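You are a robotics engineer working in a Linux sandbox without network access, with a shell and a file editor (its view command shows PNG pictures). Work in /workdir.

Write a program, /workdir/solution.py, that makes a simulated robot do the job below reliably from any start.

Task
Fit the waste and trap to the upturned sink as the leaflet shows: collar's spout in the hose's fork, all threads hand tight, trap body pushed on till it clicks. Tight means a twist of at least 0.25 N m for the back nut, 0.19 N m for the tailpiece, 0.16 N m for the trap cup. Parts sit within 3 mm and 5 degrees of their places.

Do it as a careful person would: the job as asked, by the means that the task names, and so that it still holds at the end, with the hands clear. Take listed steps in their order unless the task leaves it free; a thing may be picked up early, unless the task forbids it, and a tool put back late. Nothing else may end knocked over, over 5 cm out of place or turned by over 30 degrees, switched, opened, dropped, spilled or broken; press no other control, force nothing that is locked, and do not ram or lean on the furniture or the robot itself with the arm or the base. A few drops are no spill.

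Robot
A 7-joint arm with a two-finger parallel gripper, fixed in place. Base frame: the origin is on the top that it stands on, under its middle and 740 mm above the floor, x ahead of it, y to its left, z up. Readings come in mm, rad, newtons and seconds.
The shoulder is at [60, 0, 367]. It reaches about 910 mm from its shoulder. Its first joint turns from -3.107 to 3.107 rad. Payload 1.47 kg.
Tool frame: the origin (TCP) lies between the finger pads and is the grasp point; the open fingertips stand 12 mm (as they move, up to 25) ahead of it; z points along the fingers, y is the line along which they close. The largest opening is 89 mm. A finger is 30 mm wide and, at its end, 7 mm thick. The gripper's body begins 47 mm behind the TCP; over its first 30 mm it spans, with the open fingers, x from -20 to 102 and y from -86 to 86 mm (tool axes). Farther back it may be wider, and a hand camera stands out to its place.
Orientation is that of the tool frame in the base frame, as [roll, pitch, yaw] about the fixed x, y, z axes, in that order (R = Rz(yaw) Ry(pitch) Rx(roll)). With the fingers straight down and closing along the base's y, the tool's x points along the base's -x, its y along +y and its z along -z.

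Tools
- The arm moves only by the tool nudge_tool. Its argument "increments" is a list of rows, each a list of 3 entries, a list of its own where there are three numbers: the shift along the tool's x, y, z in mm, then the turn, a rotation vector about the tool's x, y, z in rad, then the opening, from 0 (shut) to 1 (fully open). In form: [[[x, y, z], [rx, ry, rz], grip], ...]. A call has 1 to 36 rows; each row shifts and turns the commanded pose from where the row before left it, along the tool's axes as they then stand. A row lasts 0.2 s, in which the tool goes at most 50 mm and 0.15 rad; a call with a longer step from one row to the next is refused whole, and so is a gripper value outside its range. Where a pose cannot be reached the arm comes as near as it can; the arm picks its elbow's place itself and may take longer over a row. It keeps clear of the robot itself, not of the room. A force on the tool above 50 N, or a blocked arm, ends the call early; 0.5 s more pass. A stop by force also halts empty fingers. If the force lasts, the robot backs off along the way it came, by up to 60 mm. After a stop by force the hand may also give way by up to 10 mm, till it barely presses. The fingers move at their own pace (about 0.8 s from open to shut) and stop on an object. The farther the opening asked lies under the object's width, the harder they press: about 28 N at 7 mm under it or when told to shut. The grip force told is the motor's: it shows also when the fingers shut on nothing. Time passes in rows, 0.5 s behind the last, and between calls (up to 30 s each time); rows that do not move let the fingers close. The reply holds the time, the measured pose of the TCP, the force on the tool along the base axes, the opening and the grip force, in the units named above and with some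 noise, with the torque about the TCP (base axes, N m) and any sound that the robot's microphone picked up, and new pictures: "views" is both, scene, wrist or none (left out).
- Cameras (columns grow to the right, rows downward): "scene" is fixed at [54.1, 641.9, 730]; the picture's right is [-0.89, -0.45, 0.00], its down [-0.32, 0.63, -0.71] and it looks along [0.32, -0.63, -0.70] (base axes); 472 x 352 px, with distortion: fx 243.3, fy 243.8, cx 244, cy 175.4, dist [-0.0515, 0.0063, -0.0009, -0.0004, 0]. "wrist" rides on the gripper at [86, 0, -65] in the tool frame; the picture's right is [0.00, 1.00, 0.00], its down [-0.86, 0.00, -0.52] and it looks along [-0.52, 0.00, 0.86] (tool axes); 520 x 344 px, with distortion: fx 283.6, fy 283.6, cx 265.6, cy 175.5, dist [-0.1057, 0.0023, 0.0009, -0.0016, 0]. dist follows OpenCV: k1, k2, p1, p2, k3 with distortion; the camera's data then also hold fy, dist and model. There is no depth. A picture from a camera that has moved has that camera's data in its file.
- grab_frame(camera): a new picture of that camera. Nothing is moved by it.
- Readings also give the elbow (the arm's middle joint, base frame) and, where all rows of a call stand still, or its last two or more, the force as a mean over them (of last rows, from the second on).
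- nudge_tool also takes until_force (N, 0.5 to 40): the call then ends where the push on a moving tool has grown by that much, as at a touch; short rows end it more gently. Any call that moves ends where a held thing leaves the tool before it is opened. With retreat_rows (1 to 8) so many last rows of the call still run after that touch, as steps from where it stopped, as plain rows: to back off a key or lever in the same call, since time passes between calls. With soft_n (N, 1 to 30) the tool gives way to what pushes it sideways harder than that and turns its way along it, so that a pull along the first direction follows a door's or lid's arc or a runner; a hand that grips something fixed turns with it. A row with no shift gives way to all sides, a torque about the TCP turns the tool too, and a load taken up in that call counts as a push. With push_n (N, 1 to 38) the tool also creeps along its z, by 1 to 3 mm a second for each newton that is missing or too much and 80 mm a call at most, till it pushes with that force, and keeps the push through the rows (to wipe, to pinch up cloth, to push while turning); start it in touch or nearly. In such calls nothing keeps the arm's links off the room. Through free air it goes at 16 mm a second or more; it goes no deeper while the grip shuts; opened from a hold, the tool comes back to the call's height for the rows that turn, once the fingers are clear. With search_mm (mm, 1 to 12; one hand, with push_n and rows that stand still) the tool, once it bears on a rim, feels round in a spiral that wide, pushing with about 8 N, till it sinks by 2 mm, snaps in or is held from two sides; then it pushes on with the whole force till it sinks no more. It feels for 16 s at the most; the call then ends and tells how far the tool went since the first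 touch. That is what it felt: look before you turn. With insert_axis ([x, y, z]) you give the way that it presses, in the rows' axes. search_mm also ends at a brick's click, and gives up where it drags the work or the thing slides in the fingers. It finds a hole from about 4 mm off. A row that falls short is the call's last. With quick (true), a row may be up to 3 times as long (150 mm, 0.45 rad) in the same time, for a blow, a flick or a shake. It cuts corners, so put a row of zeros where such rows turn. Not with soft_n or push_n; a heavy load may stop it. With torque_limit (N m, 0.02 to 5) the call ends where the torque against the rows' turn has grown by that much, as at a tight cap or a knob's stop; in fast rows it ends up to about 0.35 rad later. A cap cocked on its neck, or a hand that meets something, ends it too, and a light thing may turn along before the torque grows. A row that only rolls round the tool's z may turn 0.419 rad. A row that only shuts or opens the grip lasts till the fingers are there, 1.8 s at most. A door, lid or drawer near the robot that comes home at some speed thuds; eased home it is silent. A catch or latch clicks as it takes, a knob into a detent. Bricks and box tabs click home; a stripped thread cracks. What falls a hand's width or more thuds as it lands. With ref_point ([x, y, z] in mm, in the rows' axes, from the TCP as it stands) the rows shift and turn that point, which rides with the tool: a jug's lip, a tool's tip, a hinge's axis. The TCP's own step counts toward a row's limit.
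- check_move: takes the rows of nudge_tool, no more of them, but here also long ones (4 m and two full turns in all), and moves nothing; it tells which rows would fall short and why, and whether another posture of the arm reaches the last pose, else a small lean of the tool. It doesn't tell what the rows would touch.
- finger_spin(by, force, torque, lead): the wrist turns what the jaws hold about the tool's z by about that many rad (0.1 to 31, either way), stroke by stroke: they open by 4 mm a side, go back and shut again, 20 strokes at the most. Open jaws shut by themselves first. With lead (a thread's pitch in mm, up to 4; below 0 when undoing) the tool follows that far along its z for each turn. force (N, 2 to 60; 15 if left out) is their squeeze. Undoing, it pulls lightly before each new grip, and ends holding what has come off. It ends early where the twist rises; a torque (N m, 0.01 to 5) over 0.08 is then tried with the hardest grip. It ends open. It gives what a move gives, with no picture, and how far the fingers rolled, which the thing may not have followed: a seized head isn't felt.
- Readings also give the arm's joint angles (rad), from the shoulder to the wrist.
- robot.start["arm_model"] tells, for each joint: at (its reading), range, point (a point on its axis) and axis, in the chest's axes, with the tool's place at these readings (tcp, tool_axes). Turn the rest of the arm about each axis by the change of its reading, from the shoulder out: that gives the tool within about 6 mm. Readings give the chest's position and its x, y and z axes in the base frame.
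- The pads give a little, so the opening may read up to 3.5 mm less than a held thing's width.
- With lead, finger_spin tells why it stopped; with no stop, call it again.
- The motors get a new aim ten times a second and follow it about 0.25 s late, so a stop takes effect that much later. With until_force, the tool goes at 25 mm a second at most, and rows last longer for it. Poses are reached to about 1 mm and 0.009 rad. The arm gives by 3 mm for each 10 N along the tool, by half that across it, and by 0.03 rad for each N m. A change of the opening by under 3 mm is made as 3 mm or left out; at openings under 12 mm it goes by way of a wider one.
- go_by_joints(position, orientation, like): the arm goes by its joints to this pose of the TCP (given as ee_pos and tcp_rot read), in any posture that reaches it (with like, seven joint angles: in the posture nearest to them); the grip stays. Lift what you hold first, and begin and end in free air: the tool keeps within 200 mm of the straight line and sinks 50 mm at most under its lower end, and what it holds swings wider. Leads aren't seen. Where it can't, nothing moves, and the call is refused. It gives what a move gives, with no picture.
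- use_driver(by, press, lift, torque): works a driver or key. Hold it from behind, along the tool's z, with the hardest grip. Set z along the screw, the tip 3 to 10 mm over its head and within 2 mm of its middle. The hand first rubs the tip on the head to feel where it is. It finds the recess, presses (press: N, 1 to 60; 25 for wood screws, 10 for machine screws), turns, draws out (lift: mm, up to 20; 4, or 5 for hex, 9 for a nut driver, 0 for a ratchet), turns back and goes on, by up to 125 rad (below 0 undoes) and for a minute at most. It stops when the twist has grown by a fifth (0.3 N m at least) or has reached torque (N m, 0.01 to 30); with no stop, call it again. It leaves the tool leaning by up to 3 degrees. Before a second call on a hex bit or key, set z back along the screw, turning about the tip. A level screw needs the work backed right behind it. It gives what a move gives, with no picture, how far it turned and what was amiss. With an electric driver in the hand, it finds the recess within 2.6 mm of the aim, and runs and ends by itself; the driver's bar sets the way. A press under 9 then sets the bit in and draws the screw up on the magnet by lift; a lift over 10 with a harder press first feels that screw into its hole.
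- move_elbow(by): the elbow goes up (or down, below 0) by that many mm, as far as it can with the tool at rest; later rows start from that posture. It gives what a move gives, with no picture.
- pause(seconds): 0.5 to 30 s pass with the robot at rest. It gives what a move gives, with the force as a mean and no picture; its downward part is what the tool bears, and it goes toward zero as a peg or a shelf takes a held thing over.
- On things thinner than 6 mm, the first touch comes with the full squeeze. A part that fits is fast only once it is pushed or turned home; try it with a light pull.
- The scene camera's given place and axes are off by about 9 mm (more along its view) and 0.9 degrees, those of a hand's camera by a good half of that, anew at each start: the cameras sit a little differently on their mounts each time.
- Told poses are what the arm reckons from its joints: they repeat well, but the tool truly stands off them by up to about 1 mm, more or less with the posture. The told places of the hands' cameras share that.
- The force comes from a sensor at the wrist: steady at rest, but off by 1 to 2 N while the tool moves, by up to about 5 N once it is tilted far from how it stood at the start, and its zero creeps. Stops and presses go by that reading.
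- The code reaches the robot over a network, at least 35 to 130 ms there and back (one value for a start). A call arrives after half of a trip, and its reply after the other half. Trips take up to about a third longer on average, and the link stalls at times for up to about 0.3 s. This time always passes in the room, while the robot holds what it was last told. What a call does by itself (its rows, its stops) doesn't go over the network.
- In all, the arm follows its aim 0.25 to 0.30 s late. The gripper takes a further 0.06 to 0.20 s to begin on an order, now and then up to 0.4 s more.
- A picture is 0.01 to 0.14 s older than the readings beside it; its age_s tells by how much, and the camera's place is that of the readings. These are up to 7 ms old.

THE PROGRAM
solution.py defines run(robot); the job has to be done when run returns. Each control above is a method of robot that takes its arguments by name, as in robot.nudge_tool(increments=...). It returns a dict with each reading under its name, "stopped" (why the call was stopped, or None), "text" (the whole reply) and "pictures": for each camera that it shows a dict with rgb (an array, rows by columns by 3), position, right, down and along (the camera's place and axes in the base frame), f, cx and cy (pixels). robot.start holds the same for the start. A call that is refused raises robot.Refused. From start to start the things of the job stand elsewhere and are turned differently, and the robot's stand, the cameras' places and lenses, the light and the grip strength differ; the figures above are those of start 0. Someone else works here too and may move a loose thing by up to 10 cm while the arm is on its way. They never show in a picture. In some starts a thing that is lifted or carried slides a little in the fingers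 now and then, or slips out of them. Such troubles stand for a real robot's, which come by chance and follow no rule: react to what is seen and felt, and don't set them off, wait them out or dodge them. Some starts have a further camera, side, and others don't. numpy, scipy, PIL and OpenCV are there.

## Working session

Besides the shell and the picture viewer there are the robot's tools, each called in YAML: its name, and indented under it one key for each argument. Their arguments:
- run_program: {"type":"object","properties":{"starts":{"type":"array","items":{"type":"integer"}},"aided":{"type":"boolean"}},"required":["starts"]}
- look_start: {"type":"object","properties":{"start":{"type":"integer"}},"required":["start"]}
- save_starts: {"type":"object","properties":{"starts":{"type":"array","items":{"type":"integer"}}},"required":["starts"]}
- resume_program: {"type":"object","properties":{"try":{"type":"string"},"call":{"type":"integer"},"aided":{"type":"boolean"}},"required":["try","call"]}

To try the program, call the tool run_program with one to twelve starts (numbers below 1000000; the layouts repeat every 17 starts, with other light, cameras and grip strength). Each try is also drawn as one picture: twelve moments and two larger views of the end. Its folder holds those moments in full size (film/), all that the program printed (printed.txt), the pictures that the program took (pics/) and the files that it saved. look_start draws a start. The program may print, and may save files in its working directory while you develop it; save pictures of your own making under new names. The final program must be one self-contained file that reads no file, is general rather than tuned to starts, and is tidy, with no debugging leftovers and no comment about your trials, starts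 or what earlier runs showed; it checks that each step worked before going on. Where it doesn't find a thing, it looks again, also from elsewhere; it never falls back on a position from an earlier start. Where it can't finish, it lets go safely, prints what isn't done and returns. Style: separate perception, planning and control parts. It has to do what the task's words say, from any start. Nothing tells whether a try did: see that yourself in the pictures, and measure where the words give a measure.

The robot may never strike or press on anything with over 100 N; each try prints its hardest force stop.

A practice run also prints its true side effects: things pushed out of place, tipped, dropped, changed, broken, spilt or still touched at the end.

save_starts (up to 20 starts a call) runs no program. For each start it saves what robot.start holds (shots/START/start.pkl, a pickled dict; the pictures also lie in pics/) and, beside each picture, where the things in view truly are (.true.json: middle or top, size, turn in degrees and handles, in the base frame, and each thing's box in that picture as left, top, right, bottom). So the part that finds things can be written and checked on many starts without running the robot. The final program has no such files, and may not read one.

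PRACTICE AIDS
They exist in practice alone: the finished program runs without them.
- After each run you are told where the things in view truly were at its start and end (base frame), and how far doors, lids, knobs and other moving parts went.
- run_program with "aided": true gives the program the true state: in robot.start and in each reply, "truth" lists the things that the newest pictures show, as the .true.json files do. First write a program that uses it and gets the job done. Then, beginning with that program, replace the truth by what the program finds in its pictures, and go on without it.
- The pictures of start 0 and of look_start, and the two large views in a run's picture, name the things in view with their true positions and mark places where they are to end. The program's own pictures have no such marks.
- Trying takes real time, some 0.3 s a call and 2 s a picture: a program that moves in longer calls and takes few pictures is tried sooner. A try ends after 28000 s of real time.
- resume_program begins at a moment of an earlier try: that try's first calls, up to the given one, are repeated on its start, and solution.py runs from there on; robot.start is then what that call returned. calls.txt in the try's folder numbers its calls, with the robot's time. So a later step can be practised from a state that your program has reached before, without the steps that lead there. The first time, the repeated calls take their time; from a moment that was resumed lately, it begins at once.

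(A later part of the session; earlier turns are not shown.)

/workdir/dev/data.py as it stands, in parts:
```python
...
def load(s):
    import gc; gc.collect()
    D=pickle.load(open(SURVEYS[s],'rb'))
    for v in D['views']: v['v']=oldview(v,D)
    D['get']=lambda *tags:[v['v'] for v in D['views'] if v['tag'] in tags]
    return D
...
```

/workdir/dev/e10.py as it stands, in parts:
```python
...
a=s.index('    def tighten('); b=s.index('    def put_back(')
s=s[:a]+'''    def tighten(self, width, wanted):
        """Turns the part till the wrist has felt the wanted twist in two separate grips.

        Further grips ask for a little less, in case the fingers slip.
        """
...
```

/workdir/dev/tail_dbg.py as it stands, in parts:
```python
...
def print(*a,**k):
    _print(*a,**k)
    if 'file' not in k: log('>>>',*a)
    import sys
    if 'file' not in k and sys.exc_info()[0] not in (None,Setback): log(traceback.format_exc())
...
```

run_program:
  starts: [1700,2721,3742,4763,5784,6805,7826,8847,9868,10889,11910,12931]
  aided: false

```text
start 1700: the program ran to its end; ended at 1150 s after 609 calls; force stops 0; side effects: none; picture: runs/056_start1700/film.png
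truly, at the start (base frame, mm): waste seal middle [315.0, -190.0, 30.0], turned 90.0 degrees; overflow collar middle [352.0, -299.0, 29.0], turned 120.0 degrees; fibre washer middle [393.0, -192.0, 28.0], turned 93.0 degrees; dip tube middle [433.0, 469.0, 54.0], turned -92.0 degrees; back nut middle [208.0, -166.0, 25.0], turned 30.0 degrees; tailpiece middle [242.0, -253.0, 51.0], turned 87.0 degrees; trap body middle [403.0, 349.0, 36.0], turned -173.0 degrees; trap cup middle [171.0, 427.0, 44.0], turned -123.0 degrees
truly, at the end (base frame, mm): waste seal middle [291.0, 110.0, 142.0], turned 176.0 degrees; overflow collar middle [291.0, 123.0, 157.0], turned 90.0 degrees; back nut middle [290.0, 110.0, 179.0], turned 100.0 degrees; tailpiece middle [290.0, 110.0, 221.0], turned 2.0 degrees; trap body middle [290.0, 145.0, 276.0], turned 90.0 degrees; trap cup middle [290.0, 110.0, 317.0], turned -21.0 degrees
waste seal: fitted
overflow collar: it has moved
overflow collar: fitted
fibre washer: fitted
back nut: fitted
tailpiece: fitted
trap body: the fingers hold 35 mm, not 48
trap body: fitted
dip tube: the fingers hold 11 mm, not 25
dip tube: fitted
trap cup: fitted
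The waste and trap are fitted.

start 2721: the program ran to its end; ended at 1109 s after 571 calls; force stops 0; side effects: none; picture: runs/056_start2721/film.png
truly, at the start (base frame, mm): waste seal middle [344.0, -81.0, 27.0], turned 93.0 degrees; overflow collar middle [500.0, -169.0, 29.0], turned -116.0 degrees; fibre washer middle [451.0, -43.0, 28.0], turned 93.0 degrees; dip tube middle [468.0, 564.0, 54.0], turned 96.0 degrees; back nut middle [263.0, -51.0, 25.0], turned 8.0 degrees; tailpiece middle [389.0, -215.0, 33.0], turned 1.0 degrees; trap body middle [365.0, 595.0, 60.0], turned 90.0 degrees; trap cup middle [257.0, 633.0, 44.0], turned 97.0 degrees
truly, at the end (base frame, mm): waste seal middle [339.0, 261.0, 142.0], turned 65.0 degrees; overflow collar middle [339.0, 273.0, 157.0], turned 88.0 degrees; back nut middle [340.0, 260.0, 179.0], turned 65.0 degrees; tailpiece middle [340.0, 260.0, 221.0], turned 152.0 degrees; trap body middle [340.0, 295.0, 276.0], turned 89.0 degrees; trap cup middle [340.0, 260.0, 317.0], turned 104.0 degrees
waste seal: fitted
overflow collar: fitted
fibre washer: fitted
back nut: fitted
tailpiece: fitted
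trap body: fitted
dip tube: fitted
trap cup: fitted
The waste and trap are fitted.

start 3742: the program ran to its end; ended at 1143 s after 627 calls; force stops 0; side effects: none; picture: runs/056_start3742/film.png
truly, at the start (base frame, mm): waste seal middle [230.0, -286.0, 30.0], turned 45.0 degrees; overflow collar middle [192.0, -379.0, 29.0], turned -73.0 degrees; fibre washer middle [294.0, -350.0, 28.0], turned 45.0 degrees; dip tube middle [514.0, 193.0, 36.0], turned 168.0 degrees; back nut middle [162.0, -198.0, 25.0], turned 117.0 degrees; tailpiece middle [125.0, -294.0, 51.0], turned 47.0 degrees; trap body middle [719.0, -4.0, 35.0], turned -34.0 degrees; trap cup middle [572.0, 302.0, 34.0], turned 72.0 degrees
truly, at the end (base frame, mm): waste seal middle [425.0, -56.0, 142.0], turned 67.0 degrees; overflow collar middle [434.0, -46.0, 157.0], turned 43.0 degrees; back nut middle [424.0, -56.0, 179.0], turned 146.0 degrees; tailpiece middle [424.0, -56.0, 221.0], turned 34.0 degrees; trap body middle [449.0, -32.0, 276.0], turned 45.0 degrees; trap cup middle [424.0, -56.0, 317.0], turned 171.0 degrees
waste seal: fitted
overflow collar: fitted
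fibre washer: fitted
back nut: fitted
tailpiece: fitted
trap body: fitted
dip tube: fitted
trap cup: fitted
The waste and trap are fitted.

start 4763: the program ran to its end; ended at 1139 s after 634 calls; force stops 0; side effects: none; picture: runs/056_start4763/film.png
truly, at the start (base frame, mm): waste seal middle [366.0, -178.0, 27.0], turned 88.0 degrees; overflow collar middle [419.0, -331.0, 11.0], turned -110.0 degrees; fibre washer middle [443.0, -181.0, 25.0], turned 91.0 degrees; dip tube middle [403.0, 541.0, 54.0], turned -176.0 degrees; back nut middle [267.0, -162.0, 25.0], turned 28.0 degrees; tailpiece middle [272.0, -317.0, 41.0], turned -42.0 degrees; trap body middle [453.0, 422.0, 42.0], turned -80.0 degrees; trap cup middle [298.0, 509.0, 44.0], turned 170.0 degrees
truly, at the end (base frame, mm): waste seal middle [340.0, 160.0, 142.0], turned 130.0 degrees; overflow collar middle [340.0, 173.0, 157.0], turned 89.0 degrees; fibre washer middle [340.0, 160.0, 170.0], turned 62.0 degrees; back nut middle [340.0, 160.0, 179.0], turned -40.0 degrees; tailpiece middle [340.0, 160.0, 221.0], turned 150.0 degrees; trap body middle [340.0, 195.0, 276.0], turned 90.0 degrees; trap cup middle [340.0, 160.0, 317.0], turned 13.0 degrees
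waste seal: fitted
overflow collar: fitted
fibre washer: fitted
back nut: fitted
tailpiece: fitted
trap body: fitted
dip tube: fitted
trap cup: fitted
The waste and trap are fitted.

start 5784: the program ran to its end; ended at 1181 s after 677 calls; force stops 0; side effects: none; picture: runs/056_start5784/film.png
truly, at the start (base frame, mm): waste seal middle [143.0, -359.0, 27.0], turned 40.0 degrees; overflow collar middle [179.0, -521.0, 29.0], turned -167.0 degrees; fibre washer middle [227.0, -429.0, 28.0], turned 43.0 degrees; dip tube middle [637.0, -69.0, 26.0], turned 109.0 degrees; back nut middle [32.0, -293.0, 25.0], turned 67.0 degrees; tailpiece middle [49.0, -441.0, 51.0], turned -142.0 degrees; trap body middle [503.0, 213.0, 35.0], turned -145.0 degrees; trap cup middle [669.0, 60.0, 44.0], turned -92.0 degrees
truly, at the end (base frame, mm): waste seal middle [354.0, -126.0, 142.0], turned -94.0 degrees; overflow collar middle [362.0, -117.0, 157.0], turned 42.0 degrees; fibre washer middle [355.0, -127.0, 170.0], turned 80.0 degrees; back nut middle [354.0, -127.0, 179.0], turned 41.0 degrees; tailpiece middle [354.0, -127.0, 221.0], turned 121.0 degrees; trap body middle [378.0, -102.0, 276.0], turned 45.0 degrees; trap cup middle [354.0, -127.0, 317.0], turned -64.0 degrees
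waste seal: fitted
overflow collar: fitted
fibre washer: fitted
back nut: fitted
tailpiece: fitted
trap body: fitted
dip tube: fitted
trap cup: fitted
The waste and trap are fitted.

start 6805: the program ran to its end; ended at 1132 s after 581 calls; force stops 0; side effects: none; picture: runs/056_start6805/film.png
truly, at the start (base frame, mm): waste seal middle [354.0, -141.0, 30.0], turned 89.0 degrees; overflow collar middle [421.0, -256.0, 29.0], turned -3.0 degrees; fibre washer middle [458.0, -172.0, 26.0], turned 97.0 degrees; dip tube middle [270.0, 401.0, 36.0], turned 112.0 degrees; back nut middle [270.0, -151.0, 25.0], turned 98.0 degrees; tailpiece middle [274.0, -269.0, 51.0], turned -22.0 degrees; trap body middle [329.0, 554.0, 43.0], turned -103.0 degrees; trap cup middle [494.0, 529.0, 44.0], turned -54.0 degrees
truly, at the end (base frame, mm): waste seal middle [339.0, 161.0, 142.0], turned -99.0 degrees; overflow collar middle [339.0, 173.0, 157.0], turned 87.0 degrees; fibre washer middle [341.0, 160.0, 170.0], turned -34.0 degrees; back nut middle [340.0, 160.0, 179.0], turned -87.0 degrees; tailpiece middle [340.0, 160.0, 221.0], turned -112.0 degrees; trap body middle [340.0, 195.0, 276.0], turned 90.0 degrees; trap cup middle [340.0, 160.0, 317.0], turned 90.0 degrees
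waste seal: fitted
overflow collar: fitted
fibre washer: fitted
back nut: fitted
tailpiece: fitted
trap body: fitted
dip tube: fitted
trap cup: fitted
The waste and trap are fitted.

start 7826: the program ran to its end; ended at 1211 s after 645 calls; force stops 0; side effects: none; picture: runs/056_start7826/film.png
truly, at the start (base frame, mm): waste seal middle [362.0, -176.0, 27.0], turned 86.0 degrees; overflow collar middle [481.0, -305.0, 21.0], turned 76.0 degrees; fibre washer middle [443.0, -142.0, 28.0], turned 88.0 degrees; dip tube middle [434.0, 387.0, 36.0], turned -88.0 degrees; back nut middle [314.0, -318.0, 7.0], turned -159.0 degrees; tailpiece middle [223.0, -73.0, 41.0], turned -14.0 degrees; trap body middle [470.0, 609.0, 35.0], turned 68.0 degrees; trap cup middle [237.0, 498.0, 44.0], turned -69.0 degrees
truly, at the end (base frame, mm): waste seal middle [340.0, 159.0, 142.0], turned -59.0 degrees; overflow collar middle [339.0, 174.0, 157.0], turned 88.0 degrees; fibre washer middle [340.0, 161.0, 170.0], turned 124.0 degrees; back nut middle [340.0, 160.0, 179.0], turned 53.0 degrees; tailpiece middle [340.0, 160.0, 221.0], turned -48.0 degrees; trap body middle [340.0, 195.0, 276.0], turned 89.0 degrees; trap cup middle [340.0, 160.0, 317.0], turned 143.0 degrees
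waste seal: fitted
overflow collar: fitted
fibre washer: fitted
back nut: fitted
tailpiece: fitted
trap body: fitted
dip tube: fitted
trap cup: fitted
The waste and trap are fitted.

start 8847: the program ran to its end; ended at 1069 s after 561 calls; force stops 0; side effects: none; picture: runs/056_start8847/film.png
truly, at the start (base frame, mm): waste seal middle [365.0, -140.0, 30.0], turned 90.0 degrees; overflow collar middle [479.0, -249.0, 29.0], turned 172.0 degrees; fibre washer middle [455.0, -140.0, 28.0], turned 90.0 degrees; dip tube middle [469.0, 385.0, 32.0], turned -15.0 degrees; back nut middle [274.0, -111.0, 25.0], turned -7.0 degrees; tailpiece middle [229.0, -307.0, 41.0], turned -3.0 degrees; trap body middle [351.0, 542.0, 60.0], turned -110.0 degrees; trap cup middle [233.0, 545.0, 44.0], turned -163.0 degrees
truly, at the end (base frame, mm): waste seal middle [339.0, 160.0, 142.0], turned 137.0 degrees; overflow collar middle [340.0, 173.0, 157.0], turned 89.0 degrees; back nut middle [340.0, 160.0, 179.0], turned -180.0 degrees; tailpiece middle [340.0, 160.0, 221.0], turned 1.0 degrees; trap body middle [340.0, 195.0, 276.0], turned 90.0 degrees; trap cup middle [340.0, 160.0, 317.0], turned -144.0 degrees
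waste seal: fitted
overflow collar: fitted
fibre washer: fitted
back nut: fitted
tailpiece: fitted
trap body: fitted
dip tube: fitted
trap cup: fitted
The waste and trap are fitted.

start 9868: the program ran to its end; ended at 1310 s after 747 calls; force stops 0; side effects: none; picture: runs/056_start9868/film.png
truly, at the start (base frame, mm): waste seal middle [355.0, 47.0, 27.0], turned 88.0 degrees; overflow collar middle [397.0, -110.0, 11.0], turned 22.0 degrees; fibre washer middle [455.0, 60.0, 28.0], turned 90.0 degrees; dip tube middle [423.0, 699.0, 54.0], turned -90.0 degrees; back nut middle [265.0, 101.0, 25.0], turned 72.0 degrees; tailpiece middle [292.0, -78.0, 51.0], turned 146.0 degrees; trap body middle [448.0, 626.0, 41.0], turned 2.0 degrees; trap cup middle [210.0, 608.0, 34.0], turned -156.0 degrees
truly, at the end (base frame, mm): waste seal middle [339.0, 360.0, 142.0], turned 68.0 degrees; overflow collar middle [339.0, 373.0, 157.0], turned 87.0 degrees; fibre washer middle [341.0, 361.0, 170.0], turned 118.0 degrees; back nut middle [340.0, 360.0, 179.0], turned -90.0 degrees; tailpiece middle [340.0, 360.0, 221.0], turned -43.0 degrees; trap body middle [340.0, 395.0, 276.0], turned 90.0 degrees; trap cup middle [340.0, 360.0, 317.0], turned 156.0 degrees
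waste seal: the fingers hold 0 mm, not 12
waste seal: fitted
overflow collar: the fingers met something on the way down
overflow collar: the fingers met something on the way down
overflow collar: fitted
fibre washer: fitted
back nut: fitted
tailpiece: it does not come free
tailpiece: fitted
trap body: fitted
dip tube: fitted
trap cup: fitted
The waste and trap are fitted.

start 10889: the program ran to its end; ended at 1094 s after 582 calls; force stops 0; side effects: none; picture: runs/056_start10889/film.png
truly, at the start (base frame, mm): waste seal middle [230.0, -286.0, 30.0], turned 45.0 degrees; overflow collar middle [230.0, -395.0, 29.0], turned 133.0 degrees; fibre washer middle [294.0, -350.0, 28.0], turned 45.0 degrees; dip tube middle [554.0, 136.0, 36.0], turned 90.0 degrees; back nut middle [160.0, -339.0, 25.0], turned 136.0 degrees; tailpiece middle [109.0, -424.0, 33.0], turned 68.0 degrees; trap body middle [679.0, 163.0, 60.0], turned 45.0 degrees; trap cup middle [735.0, 73.0, 44.0], turned 68.0 degrees
truly, at the end (base frame, mm): waste seal middle [424.0, -55.0, 142.0], turned 59.0 degrees; overflow collar middle [433.0, -46.0, 157.0], turned 43.0 degrees; fibre washer middle [425.0, -56.0, 170.0], turned 76.0 degrees; back nut middle [424.0, -56.0, 179.0], turned -91.0 degrees; tailpiece middle [424.0, -56.0, 221.0], turned -89.0 degrees; trap body middle [449.0, -32.0, 276.0], turned 45.0 degrees; trap cup middle [424.0, -56.0, 317.0], turned -150.0 degrees
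waste seal: fitted
overflow collar: fitted
fibre washer: fitted
back nut: fitted
tailpiece: fitted
trap body: fitted
dip tube: fitted
trap cup: fitted
The waste and trap are fitted.

start 11910: the program ran to its end; ended at 1266 s after 666 calls; force stops 0; side effects: none; picture: runs/056_start11910/film.png
truly, at the start (base frame, mm): waste seal middle [301.0, -216.0, 30.0], turned 45.0 degrees; overflow collar middle [232.0, -280.0, 29.0], turned -149.0 degrees; fibre washer middle [361.0, -293.0, 28.0], turned 48.0 degrees; dip tube middle [763.0, -17.0, 36.0], turned -41.0 degrees; back nut middle [242.0, -125.0, 25.0], turned 168.0 degrees; tailpiece middle [156.0, -173.0, 51.0], turned -118.0 degrees; trap body middle [707.0, 127.0, 43.0], turned -34.0 degrees; trap cup middle [810.0, 223.0, 44.0], turned -103.0 degrees
truly, at the end (base frame, mm): waste seal middle [494.0, 14.0, 142.0], turned 100.0 degrees; overflow collar middle [504.0, 25.0, 157.0], turned 43.0 degrees; back nut middle [495.0, 14.0, 179.0], turned 170.0 degrees; tailpiece middle [495.0, 14.0, 221.0], turned -57.0 degrees; trap body middle [519.0, 39.0, 276.0], turned 45.0 degrees; trap cup middle [495.0, 14.0, 317.0], turned -169.0 degrees
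waste seal: fitted
overflow collar: fitted
fibre washer: fitted
back nut: fitted
tailpiece: fitted
trap body: fitted
dip tube: fitted
trap cup: fitted
The waste and trap are fitted.

start 12931: the program ran to its end; ended at 1074 s after 528 calls; force stops 0; side effects: none; picture: runs/056_start12931/film.png
truly, at the start (base frame, mm): waste seal middle [301.0, -216.0, 30.0], turned 45.0 degrees; overflow collar middle [216.0, -292.0, 29.0], turned 88.0 degrees; fibre washer middle [352.0, -287.0, 28.0], turned 45.0 degrees; dip tube middle [774.0, 157.0, 54.0], turned -147.0 degrees; back nut middle [290.0, -105.0, 25.0], turned -28.0 degrees; tailpiece middle [454.0, -310.0, 41.0], turned 127.0 degrees; trap body middle [749.0, 234.0, 60.0], turned 45.0 degrees; trap cup middle [610.0, 229.0, 44.0], turned -105.0 degrees
truly, at the end (base frame, mm): waste seal middle [495.0, 14.0, 142.0], turned 109.0 degrees; overflow collar middle [505.0, 24.0, 157.0], turned 44.0 degrees; fibre washer middle [495.0, 14.0, 170.0], turned -172.0 degrees; back nut middle [495.0, 14.0, 179.0], turned -93.0 degrees; tailpiece middle [495.0, 14.0, 221.0], turned 56.0 degrees; trap body middle [520.0, 39.0, 276.0], turned 45.0 degrees; trap cup middle [495.0, 14.0, 317.0], turned -54.0 degrees
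waste seal: fitted
overflow collar: fitted
fibre washer: fitted
back nut: fitted
tailpiece: fitted
trap body: fitted
dip tube: fitted
trap cup: fitted
The waste and trap are fitted.
```

run_program:
  starts: [13000,14021,15042,16063,17084,254871,390412,518733,602958,731146,845590,977317]
  aided: false

```text
start 13000: the program ran to its end; ended at 1237 s after 634 calls; force stops 0; side effects: none; picture: runs/057_start13000/film.png
truly, at the start (base frame, mm): waste seal middle [60.0, -365.0, 30.0], turned 0.0 degrees; overflow collar middle [-37.0, -433.0, 29.0], turned 8.0 degrees; fibre washer middle [60.0, -455.0, 28.0], turned 0.0 degrees; dip tube middle [729.0, -459.0, 54.0], turned 61.0 degrees; back nut middle [-5.0, -280.0, 25.0], turned -43.0 degrees; tailpiece middle [-115.0, -295.0, 33.0], turned -31.0 degrees; trap body middle [714.0, -298.0, 43.0], turned 19.0 degrees; trap cup middle [658.0, -449.0, 44.0], turned -103.0 degrees
truly, at the end (base frame, mm): waste seal middle [360.0, -341.0, 142.0], turned 58.0 degrees; overflow collar middle [373.0, -339.0, 157.0], turned -3.0 degrees; fibre washer middle [361.0, -340.0, 170.0], turned 84.0 degrees; back nut middle [360.0, -340.0, 179.0], turned -135.0 degrees; tailpiece middle [360.0, -340.0, 221.0], turned -48.0 degrees; trap body middle [395.0, -340.0, 276.0], turned 0.0 degrees; trap cup middle [360.0, -340.0, 317.0], turned -106.0 degrees
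waste seal: fitted
overflow collar: fitted
fibre washer: fitted
back nut: fitted
tailpiece: fitted
trap body: fitted
dip tube: fitted
trap cup: fitted
The waste and trap are fitted.

start 14021: the program ran to its end; ended at 1244 s after 667 calls; force stops 0; side effects: none; picture: runs/057_start14021/film.png
truly, at the start (base frame, mm): waste seal middle [276.0, -133.0, 22.0], turned 79.0 degrees; overflow collar middle [482.0, -276.0, 11.0], turned -58.0 degrees; fibre washer middle [455.0, -90.0, 28.0], turned 90.0 degrees; dip tube middle [311.0, 429.0, 36.0], turned 139.0 degrees; back nut middle [383.0, -268.0, 7.0], turned -48.0 degrees; tailpiece middle [203.0, -303.0, 24.0], turned 160.0 degrees; trap body middle [406.0, 637.0, 43.0], turned 15.0 degrees; trap cup middle [434.0, 522.0, 44.0], turned 41.0 degrees
truly, at the end (base frame, mm): waste seal middle [339.0, 210.0, 142.0], turned 45.0 degrees; overflow collar middle [339.0, 223.0, 157.0], turned 88.0 degrees; back nut middle [340.0, 210.0, 179.0], turned 34.0 degrees; tailpiece middle [340.0, 210.0, 221.0], turned 73.0 degrees; trap body middle [340.0, 245.0, 276.0], turned 90.0 degrees; trap cup middle [340.0, 210.0, 317.0], turned 164.0 degrees
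waste seal: fitted
overflow collar: fitted
fibre washer: fitted
back nut: fitted
tailpiece: fitted
trap body: fitted
dip tube: fitted
trap cup: fitted
The waste and trap are fitted.

start 15042: the program ran to its end; ended at 1647 s after 834 calls; force stops 0; side effects: none; picture: runs/057_start15042/film.png
truly, at the start (base frame, mm): waste seal middle [320.0, 96.0, 30.0], turned 91.0 degrees; overflow collar middle [385.0, -18.0, 29.0], turned -58.0 degrees; fibre washer middle [396.0, 95.0, 24.0], turned 92.0 degrees; dip tube middle [143.0, 628.0, 36.0], turned -8.0 degrees; back nut middle [211.0, 123.0, 25.0], turned 91.0 degrees; tailpiece middle [194.0, 27.0, 51.0], turned 56.0 degrees; trap body middle [229.0, 693.0, 43.0], turned -2.0 degrees; trap cup middle [428.0, 641.0, 44.0], turned 138.0 degrees
truly, at the end (base frame, mm): waste seal middle [290.0, 409.0, 142.0], turned 102.0 degrees; overflow collar middle [289.0, 424.0, 157.0], turned 88.0 degrees; back nut middle [290.0, 410.0, 179.0], turned 94.0 degrees; tailpiece middle [290.0, 410.0, 221.0], turned -114.0 degrees; trap body middle [290.0, 445.0, 276.0], turned 90.0 degrees; trap cup middle [290.0, 410.0, 317.0], turned -19.0 degrees
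waste seal: the tool did not get where it was sent (None)
waste seal: fitted
overflow collar: fitted
fibre washer: it does not come free
fibre washer: the fingers hold 42 mm, not 57
fibre washer: fitted
back nut: fitted
tailpiece: fitted
trap body: the fingers hold 35 mm, not 48
trap body: the fingers hold 35 mm, not 48
trap body: fitted
dip tube: fitted
trap cup: fitted
The waste and trap are fitted.

start 16063: the program ran to its end; ended at 1270 s after 654 calls; force stops 0; side effects: none; picture: runs/057_start16063/film.png
truly, at the start (base frame, mm): waste seal middle [365.0, -190.0, 30.0], turned 90.0 degrees; overflow collar middle [388.0, -314.0, 29.0], turned -112.0 degrees; fibre washer middle [443.0, -203.0, 25.0], turned 87.0 degrees; dip tube middle [276.0, 351.0, 26.0], turned -8.0 degrees; back nut middle [227.0, -147.0, 19.0], turned -117.0 degrees; tailpiece middle [281.0, -282.0, 51.0], turned -116.0 degrees; trap body middle [407.0, 491.0, 43.0], turned -54.0 degrees; trap cup middle [227.0, 350.0, 34.0], turned 109.0 degrees
truly, at the end (base frame, mm): waste seal middle [339.0, 110.0, 142.0], turned 150.0 degrees; overflow collar middle [339.0, 123.0, 157.0], turned 88.0 degrees; fibre washer middle [340.0, 111.0, 170.0], turned 152.0 degrees; back nut middle [340.0, 110.0, 179.0], turned -115.0 degrees; tailpiece middle [340.0, 110.0, 221.0], turned -151.0 degrees; trap body middle [340.0, 145.0, 276.0], turned 90.0 degrees; trap cup middle [340.0, 110.0, 317.0], turned -141.0 degrees
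waste seal: fitted
overflow collar: fitted
fibre washer: fitted
back nut: fitted
tailpiece: fitted
trap body: fitted
dip tube: fitted
trap cup: fitted
The waste and trap are fitted.

start 17084: the program ran to its end; ended at 1176 s after 562 calls; force stops 0; side effects: none; picture: runs/057_start17084/film.png
truly, at the start (base frame, mm): waste seal middle [296.0, -107.0, 22.0], turned 101.0 degrees; overflow collar middle [522.0, -251.0, 11.0], turned 71.0 degrees; fibre washer middle [449.0, -123.0, 26.0], turned 91.0 degrees; dip tube middle [522.0, 442.0, 36.0], turned 102.0 degrees; back nut middle [319.0, -285.0, 7.0], turned -44.0 degrees; tailpiece middle [428.0, -274.0, 33.0], turned -106.0 degrees; trap body middle [526.0, 575.0, 33.0], turned -121.0 degrees; trap cup middle [264.0, 510.0, 44.0], turned -48.0 degrees
truly, at the end (base frame, mm): waste seal middle [340.0, 211.0, 142.0], turned -85.0 degrees; overflow collar middle [340.0, 224.0, 157.0], turned 89.0 degrees; fibre washer middle [340.0, 211.0, 170.0], turned 53.0 degrees; back nut middle [340.0, 210.0, 179.0], turned 161.0 degrees; tailpiece middle [340.0, 210.0, 221.0], turned 19.0 degrees; trap body middle [340.0, 245.0, 276.0], turned 91.0 degrees; trap cup middle [340.0, 210.0, 317.0], turned 178.0 degrees
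waste seal: fitted
overflow collar: fitted
fibre washer: fitted
back nut: fitted
tailpiece: fitted
trap body: fitted
dip tube: fitted
trap cup: fitted
The waste and trap are fitted.

start 254871: the program ran to its end; ended at 1143 s after 612 calls; force stops 0; side effects: none; picture: runs/057_start254871/film.png
truly, at the start (base frame, mm): waste seal middle [365.0, -140.0, 30.0], turned 90.0 degrees; overflow collar middle [479.0, -249.0, 29.0], turned 172.0 degrees; fibre washer middle [455.0, -140.0, 28.0], turned 90.0 degrees; dip tube middle [469.0, 385.0, 32.0], turned -15.0 degrees; back nut middle [274.0, -111.0, 25.0], turned -7.0 degrees; tailpiece middle [229.0, -307.0, 41.0], turned -3.0 degrees; trap body middle [351.0, 542.0, 60.0], turned -110.0 degrees; trap cup middle [233.0, 545.0, 44.0], turned -163.0 degrees
truly, at the end (base frame, mm): waste seal middle [340.0, 160.0, 142.0], turned 148.0 degrees; overflow collar middle [339.0, 173.0, 157.0], turned 88.0 degrees; fibre washer middle [340.0, 161.0, 170.0], turned 133.0 degrees; back nut middle [340.0, 160.0, 179.0], turned 96.0 degrees; tailpiece middle [340.0, 160.0, 221.0], turned -120.0 degrees; trap body middle [340.0, 195.0, 276.0], turned 90.0 degrees; trap cup middle [340.0, 160.0, 317.0], turned -59.0 degrees
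waste seal: fitted
overflow collar: fitted
fibre washer: fitted
back nut: fitted
tailpiece: fitted
trap body: fitted
dip tube: fitted
trap cup: it has moved
trap cup: fitted
The waste and trap are fitted.

start 390412: the program ran to its end; ended at 1028 s after 541 calls; force stops 0; side effects: none; picture: runs/057_start390412/film.png
truly, at the start (base frame, mm): waste seal middle [365.0, -140.0, 30.0], turned 90.0 degrees; overflow collar middle [479.0, -249.0, 29.0], turned 172.0 degrees; fibre washer middle [455.0, -140.0, 28.0], turned 90.0 degrees; dip tube middle [469.0, 385.0, 32.0], turned -15.0 degrees; back nut middle [274.0, -111.0, 25.0], turned -7.0 degrees; tailpiece middle [229.0, -307.0, 41.0], turned -3.0 degrees; trap body middle [351.0, 542.0, 60.0], turned -110.0 degrees; trap cup middle [233.0, 545.0, 44.0], turned -163.0 degrees
truly, at the end (base frame, mm): waste seal middle [341.0, 161.0, 142.0], turned 141.0 degrees; overflow collar middle [339.0, 174.0, 157.0], turned 88.0 degrees; back nut middle [340.0, 160.0, 179.0], turned 121.0 degrees; tailpiece middle [340.0, 160.0, 221.0], turned 0.0 degrees; trap body middle [340.0, 195.0, 276.0], turned 90.0 degrees; trap cup middle [340.0, 160.0, 317.0], turned 38.0 degrees
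waste seal: fitted
overflow collar: fitted
fibre washer: fitted
back nut: fitted
tailpiece: fitted
trap body: fitted
dip tube: fitted
trap cup: fitted
The waste and trap are fitted.

start 518733: the program ran to its end; ended at 1299 s after 661 calls; force stops 0; side effects: none; picture: runs/057_start518733/film.png
truly, at the start (base frame, mm): waste seal middle [60.0, -365.0, 30.0], turned 0.0 degrees; overflow collar middle [-37.0, -433.0, 29.0], turned 8.0 degrees; fibre washer middle [60.0, -455.0, 28.0], turned 0.0 degrees; dip tube middle [729.0, -459.0, 54.0], turned 61.0 degrees; back nut middle [-5.0, -280.0, 25.0], turned -43.0 degrees; tailpiece middle [-115.0, -295.0, 33.0], turned -31.0 degrees; trap body middle [714.0, -298.0, 43.0], turned 19.0 degrees; trap cup middle [658.0, -449.0, 44.0], turned -103.0 degrees
truly, at the end (base frame, mm): waste seal middle [360.0, -339.0, 142.0], turned 59.0 degrees; overflow collar middle [375.0, -340.0, 157.0], turned -1.0 degrees; fibre washer middle [361.0, -340.0, 170.0], turned 138.0 degrees; back nut middle [360.0, -340.0, 179.0], turned -115.0 degrees; tailpiece middle [360.0, -340.0, 221.0], turned -79.0 degrees; trap body middle [395.0, -340.0, 276.0], turned 0.0 degrees; trap cup middle [360.0, -340.0, 317.0], turned -48.0 degrees
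waste seal: fitted
overflow collar: fitted
fibre washer: fitted
back nut: fitted
tailpiece: fitted
trap body: fitted
dip tube: fitted
trap cup: fitted
The waste and trap are fitted.

start 602958: the program ran to its end; ended at 1139 s after 603 calls; force stops 0; side effects: none; picture: runs/057_start602958/film.png
truly, at the start (base frame, mm): waste seal middle [230.0, -286.0, 30.0], turned 45.0 degrees; overflow collar middle [192.0, -379.0, 29.0], turned -73.0 degrees; fibre washer middle [294.0, -350.0, 28.0], turned 45.0 degrees; dip tube middle [514.0, 193.0, 36.0], turned 168.0 degrees; back nut middle [162.0, -198.0, 25.0], turned 117.0 degrees; tailpiece middle [125.0, -294.0, 51.0], turned 47.0 degrees; trap body middle [719.0, -4.0, 35.0], turned -34.0 degrees; trap cup middle [572.0, 302.0, 34.0], turned 72.0 degrees
truly, at the end (base frame, mm): waste seal middle [423.0, -56.0, 142.0], turned 59.0 degrees; overflow collar middle [433.0, -46.0, 157.0], turned 43.0 degrees; fibre washer middle [425.0, -56.0, 170.0], turned 98.0 degrees; back nut middle [424.0, -56.0, 179.0], turned -106.0 degrees; tailpiece middle [424.0, -56.0, 221.0], turned 2.0 degrees; trap body middle [449.0, -32.0, 276.0], turned 45.0 degrees; trap cup middle [424.0, -56.0, 317.0], turned -117.0 degrees
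waste seal: fitted
overflow collar: fitted
fibre washer: fitted
back nut: fitted
tailpiece: fitted
trap body: fitted
dip tube: fitted
trap cup: fitted
The waste and trap are fitted.

start 731146: the program ran to its end; ended at 1433 s after 741 calls; force stops 0; side effects: none; picture: runs/057_start731146/film.png
truly, at the start (base frame, mm): waste seal middle [301.0, -216.0, 30.0], turned 45.0 degrees; overflow collar middle [232.0, -280.0, 29.0], turned -149.0 degrees; fibre washer middle [361.0, -293.0, 28.0], turned 48.0 degrees; dip tube middle [763.0, -17.0, 36.0], turned -41.0 degrees; back nut middle [242.0, -125.0, 25.0], turned 168.0 degrees; tailpiece middle [156.0, -173.0, 51.0], turned -118.0 degrees; trap body middle [707.0, 127.0, 43.0], turned -34.0 degrees; trap cup middle [810.0, 223.0, 44.0], turned -103.0 degrees
truly, at the end (base frame, mm): waste seal middle [495.0, 14.0, 142.0], turned 85.0 degrees; overflow collar middle [504.0, 24.0, 157.0], turned 42.0 degrees; back nut middle [495.0, 14.0, 179.0], turned 164.0 degrees; tailpiece middle [495.0, 14.0, 221.0], turned 0.0 degrees; trap body middle [520.0, 39.0, 276.0], turned 45.0 degrees; trap cup middle [495.0, 14.0, 317.0], turned 16.0 degrees
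waste seal: fitted
overflow collar: fitted
fibre washer: fitted
back nut: fitted
tailpiece: fitted
trap body: the fingers hold 37 mm, not 51
trap body: fitted
dip tube: fitted
trap cup: it has moved
trap cup: fitted
The waste and trap are fitted.

start 845590: the program ran to its end; ended at 1283 s after 644 calls; force stops 0; side effects: none; picture: runs/057_start845590/film.png
truly, at the start (base frame, mm): waste seal middle [301.0, -216.0, 30.0], turned 45.0 degrees; overflow collar middle [232.0, -280.0, 29.0], turned -149.0 degrees; fibre washer middle [361.0, -293.0, 28.0], turned 48.0 degrees; dip tube middle [763.0, -18.0, 36.0], turned -41.0 degrees; back nut middle [242.0, -125.0, 25.0], turned 168.0 degrees; tailpiece middle [156.0, -173.0, 51.0], turned -118.0 degrees; trap body middle [707.0, 127.0, 43.0], turned -34.0 degrees; trap cup middle [810.0, 223.0, 44.0], turned -103.0 degrees
truly, at the end (base frame, mm): waste seal middle [495.0, 13.0, 142.0], turned 113.0 degrees; overflow collar middle [505.0, 24.0, 157.0], turned 44.0 degrees; fibre washer middle [496.0, 15.0, 170.0], turned 29.0 degrees; back nut middle [495.0, 14.0, 179.0], turned -112.0 degrees; tailpiece middle [495.0, 14.0, 221.0], turned 52.0 degrees; trap body middle [520.0, 39.0, 276.0], turned 45.0 degrees; trap cup middle [495.0, 14.0, 317.0], turned -53.0 degrees
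waste seal: fitted
overflow collar: fitted
fibre washer: fitted
back nut: the tool did not get where it was sent (None)
back nut: fitted
tailpiece: fitted
trap body: fitted
dip tube: fitted
trap cup: fitted
The waste and trap are fitted.

start 977317: the program ran to its end; ended at 1210 s after 686 calls; force stops 0; side effects: none; picture: runs/057_start977317/film.png
truly, at the start (base frame, mm): waste seal middle [143.0, -359.0, 27.0], turned 40.0 degrees; overflow collar middle [179.0, -521.0, 29.0], turned -167.0 degrees; fibre washer middle [227.0, -429.0, 28.0], turned 43.0 degrees; dip tube middle [637.0, -69.0, 26.0], turned 109.0 degrees; back nut middle [32.0, -293.0, 25.0], turned 67.0 degrees; tailpiece middle [49.0, -441.0, 51.0], turned -142.0 degrees; trap body middle [503.0, 213.0, 35.0], turned -145.0 degrees; trap cup middle [669.0, 60.0, 44.0], turned -92.0 degrees
truly, at the end (base frame, mm): waste seal middle [353.0, -126.0, 142.0], turned 154.0 degrees; overflow collar middle [363.0, -117.0, 157.0], turned 43.0 degrees; fibre washer middle [354.0, -127.0, 170.0], turned 87.0 degrees; back nut middle [354.0, -127.0, 179.0], turned 167.0 degrees; tailpiece middle [354.0, -127.0, 221.0], turned 175.0 degrees; trap body middle [378.0, -103.0, 276.0], turned 45.0 degrees; trap cup middle [354.0, -127.0, 317.0], turned 85.0 degrees
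waste seal: the fingers hold 0 mm, not 12
waste seal: fitted
overflow collar: fitted
fibre washer: fitted
back nut: fitted
tailpiece: fitted
trap body: fitted
dip tube: fitted
trap cup: fitted
The waste and trap are fitted.
```

```bash
cd /workdir && cmp solution.py runs/057_start977317/solution.py && cmp solution.py runs/056_start1700/solution.py && echo same && grep -n "^WASTE_TOP\|WASTE_TOP =\|SINK_TOP," src/b_shapes.py | head -3; ls runs/057_start15042/pics | tail -6; cat runs/057_start15042/pics/$(ls runs/057_start15042/pics | grep json | tail -1); echo; python3 - <<'E'
import json,glob,numpy as np
for f in sorted(glob.glob('/workdir/runs/057_start13000/pics/*wrist.json')):
    j=json.load(open(f)); p=np.array(j['position'])
    if np.hypot(p[0]-360,p[1]+340)<100: print(f.split('/')[-1][:3],p[2].round(),end=' | ')
E
```

```text
same
86:WASTE_TOP = 197.3
818_wrist.json
818_wrist.png
887_wrist.json
887_wrist.png
890_wrist.json
890_wrist.png
{"position": [365.6, 367.6, 456.4], "right": [-0.4861, -0.8739, 0.0028], "down": [-0.7479, 0.4177, 0.516], "along": [-0.4521, 0.2487, -0.8566], "f": 283.6, "cx": 265.6, "cy": 175.5, "fy": 283.6, "dist": [-0.1057, 0.0023, 0.0009, -0.0016, 0], "model": "radial", "age_s": 0.039}
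006 372.0 | 009 373.0 | 011 373.0 | 014 308.0 | 016 308.0 | 019 307.0 | 021 307.0 | 082 313.0 | 092 313.0 | 094 312.0 | 119 310.0 | 128 313.0 | 130 313.0 | 152 304.0 | 161 313.0 | 163 312.0 | 186 310.0 | 316 313.0 | 319 312.0 | 341 344.0 | 453 368.0 | 456 369.0 | 478 213.0 | 488 430.0 | 490 430.0 | 493 433.0 | 501 447.0 | 504 398.0 | 509 360.0 | 517 434.0 | 519 433.0 | 552 445.0 | 554 445.0 | 592 355.0 | 609 446.0 | 683 456.0 | 685 457.0 | 
```

View /workdir/runs/057_start15042/film.png

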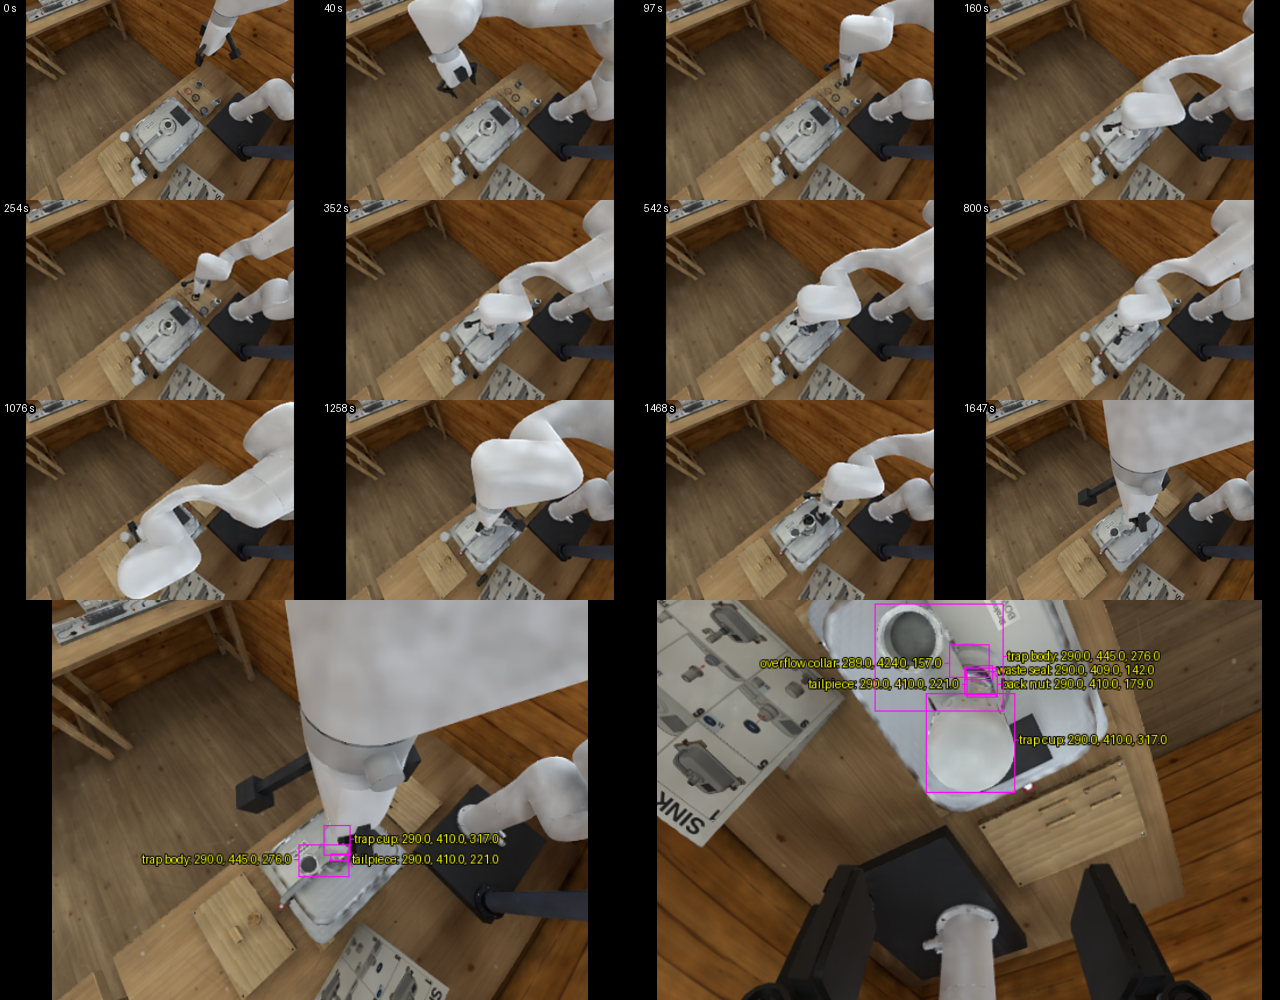

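```bash
cd /workdir && python3 - <<'E'
import json,glob,numpy as np,cv2
S={0:(290,110),1:(340,260),2:(424,-57),9:(424,-57),3:(340,160),5:(340,160),6:(340,160),7:(340,160),4:(354,-127),8:(340,360),10:(495,14),11:(495,14),12:(360,-340),13:(340,210),16:(340,210),14:(290,410),15:(340,110)}
def proj(j,P):
    R=np.array([j['right'],j['down'],j['along']]); c=(np.array(P,float)-j['position'])@R.T
    x=c[...,:2]/c[...,2:]; r=(x**2).sum(-1,keepdims=True); x=x*(1+j['dist'][0]*r+j['dist'][1]*r*r)
    return x*j['f']+(j['cx'],j['cy'])
def crop(f,j,P,h):
    im=cv2.imread(f.replace('.json','.png')); u,v=proj(j,P).round().astype(int)
    im=cv2.copyMakeBorder(im,200,200,200,200,0)
    return cv2.resize(im[v+200-h:v+200+h,u+200-h:u+200+h],(160,160),interpolation=cv2.INTER_AREA)
tiles=[]
for d in sorted(glob.glob('runs/05[67]_start*'),key=lambda d:int(d.split('start')[1])):
    s=int(d.split('start')[1]); x,y=S[s%17]; P=[]
    for f in sorted(glob.glob(d+'/pics/*wrist.json'),key=lambda f:int(f.split('/')[-1].split('_')[0])):
        j=json.load(open(f)); p=np.array(j['position']); P.append((int(f.split('/')[-1].split('_')[0]),f,j,np.hypot(p[0]-x,p[1]-y),p[2]))
    pairs=lambda z:[b for a,b in zip(P,P[1:]) if b[0]-a[0]<=4 and all(abs(q[3]-86)<6 and abs(q[4]-z)<2.5 for q in (a,b))]
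    W=[crop(q[1],q[2],(x,y,172),80) for q in pairs(312.3)]
    red=lambda c:((c[...,2].astype(int)-c[...,1]>40)&(c[...,1].astype(int)-c[...,0]<20)).sum()
    w=max(W,key=red); q=pairs(445)[-1]; t=crop(q[1],q[2],(x,y,305),85)
    cv2.putText(w,str(s),(3,14),0,0.5,(0,255,255),1); tiles.append(np.hstack([w,t]))
cv2.imwrite('v/a.png',np.vstack([np.hstack(tiles[i:i+4]) for i in range(0,24,4)]))
E
```

```text
(no output)
```

View /workdir/v/a.png

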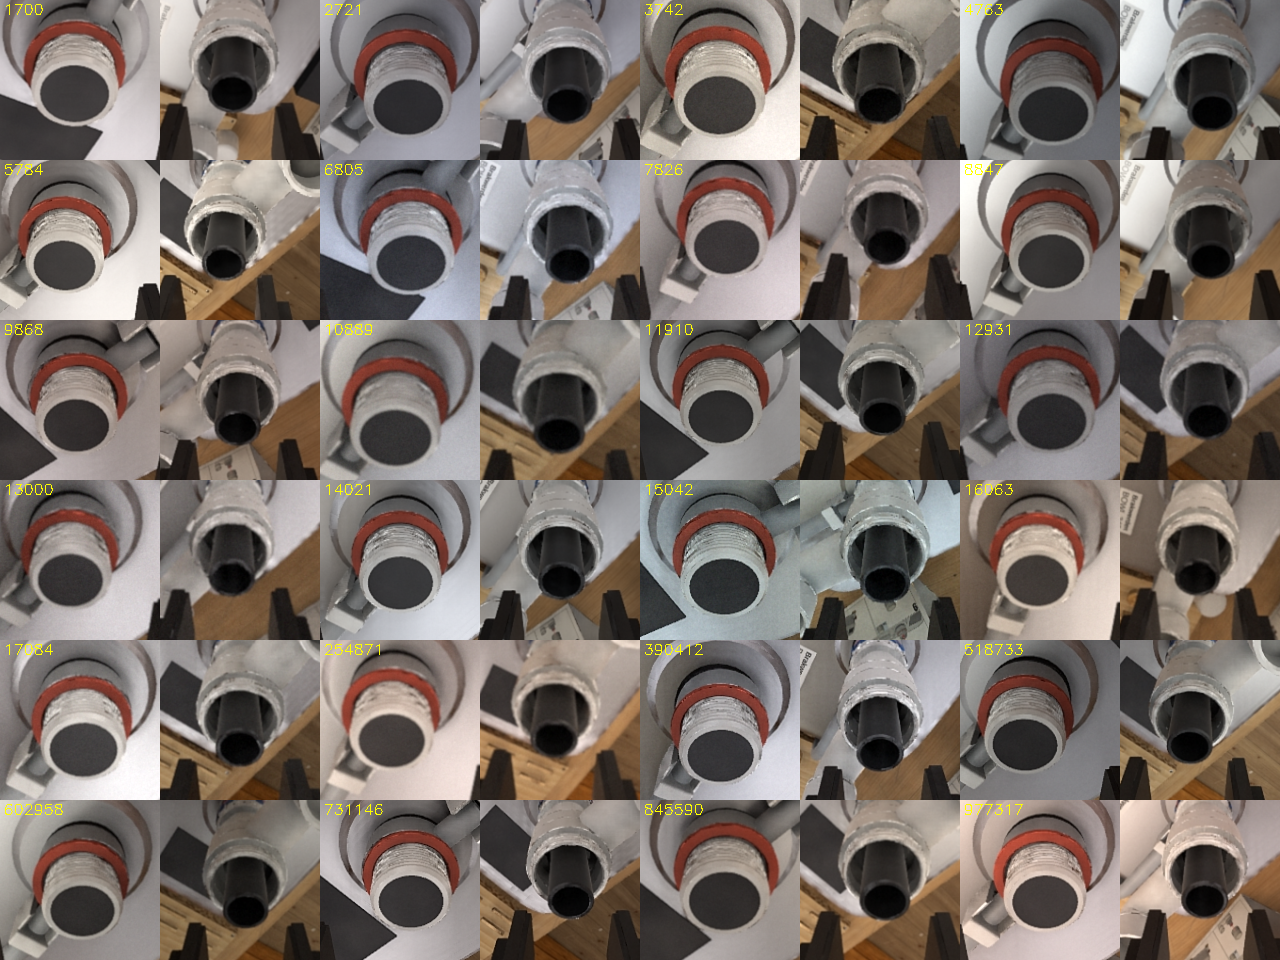

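```bash
cd /workdir && grep -H -v "fitted" runs/05[67]_start*/printed.txt | sed 's#runs/05._##; s#/printed.txt##'; echo; grep -l "The waste and trap are fitted" runs/05[67]_start*/printed.txt | wc -l; grep -n "^import\|^from" solution.py; grep -n -i "truth\|open(\|pickle\|debug\|trial\|TODO\|np.load\|imread" solution.py; awk 'length>120' solution.py | wc -l; cmp solution.py runs/057_start977317/solution.py && echo "final file is the one that ran"
```

```text
start1700:overflow collar: it has moved
start1700:trap body: the fingers hold 35 mm, not 48
start1700:dip tube: the fingers hold 11 mm, not 25
start9868:waste seal: the fingers hold 0 mm, not 12
start9868:overflow collar: the fingers met something on the way down
start9868:overflow collar: the fingers met something on the way down
start9868:tailpiece: it does not come free
start15042:waste seal: the tool did not get where it was sent (None)
start15042:fibre washer: it does not come free
start15042:fibre washer: the fingers hold 42 mm, not 57
start15042:trap body: the fingers hold 35 mm, not 48
start15042:trap body: the fingers hold 35 mm, not 48
start254871:trap cup: it has moved
start731146:trap body: the fingers hold 37 mm, not 51
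start731146:trap cup: it has moved
start845590:back nut: the tool did not get where it was sent (None)
start977317:waste seal: the fingers hold 0 mm, not 12

24
6:from collections import namedtuple
7:from contextlib import suppress
8:from functools import lru_cache
9:from itertools import chain, product
11:import cv2
12:import numpy as np
13:from scipy import ndimage
14:from scipy.optimize import least_squares
15:from scipy.spatial.transform import Rotation
0
final file is the one that ran
```

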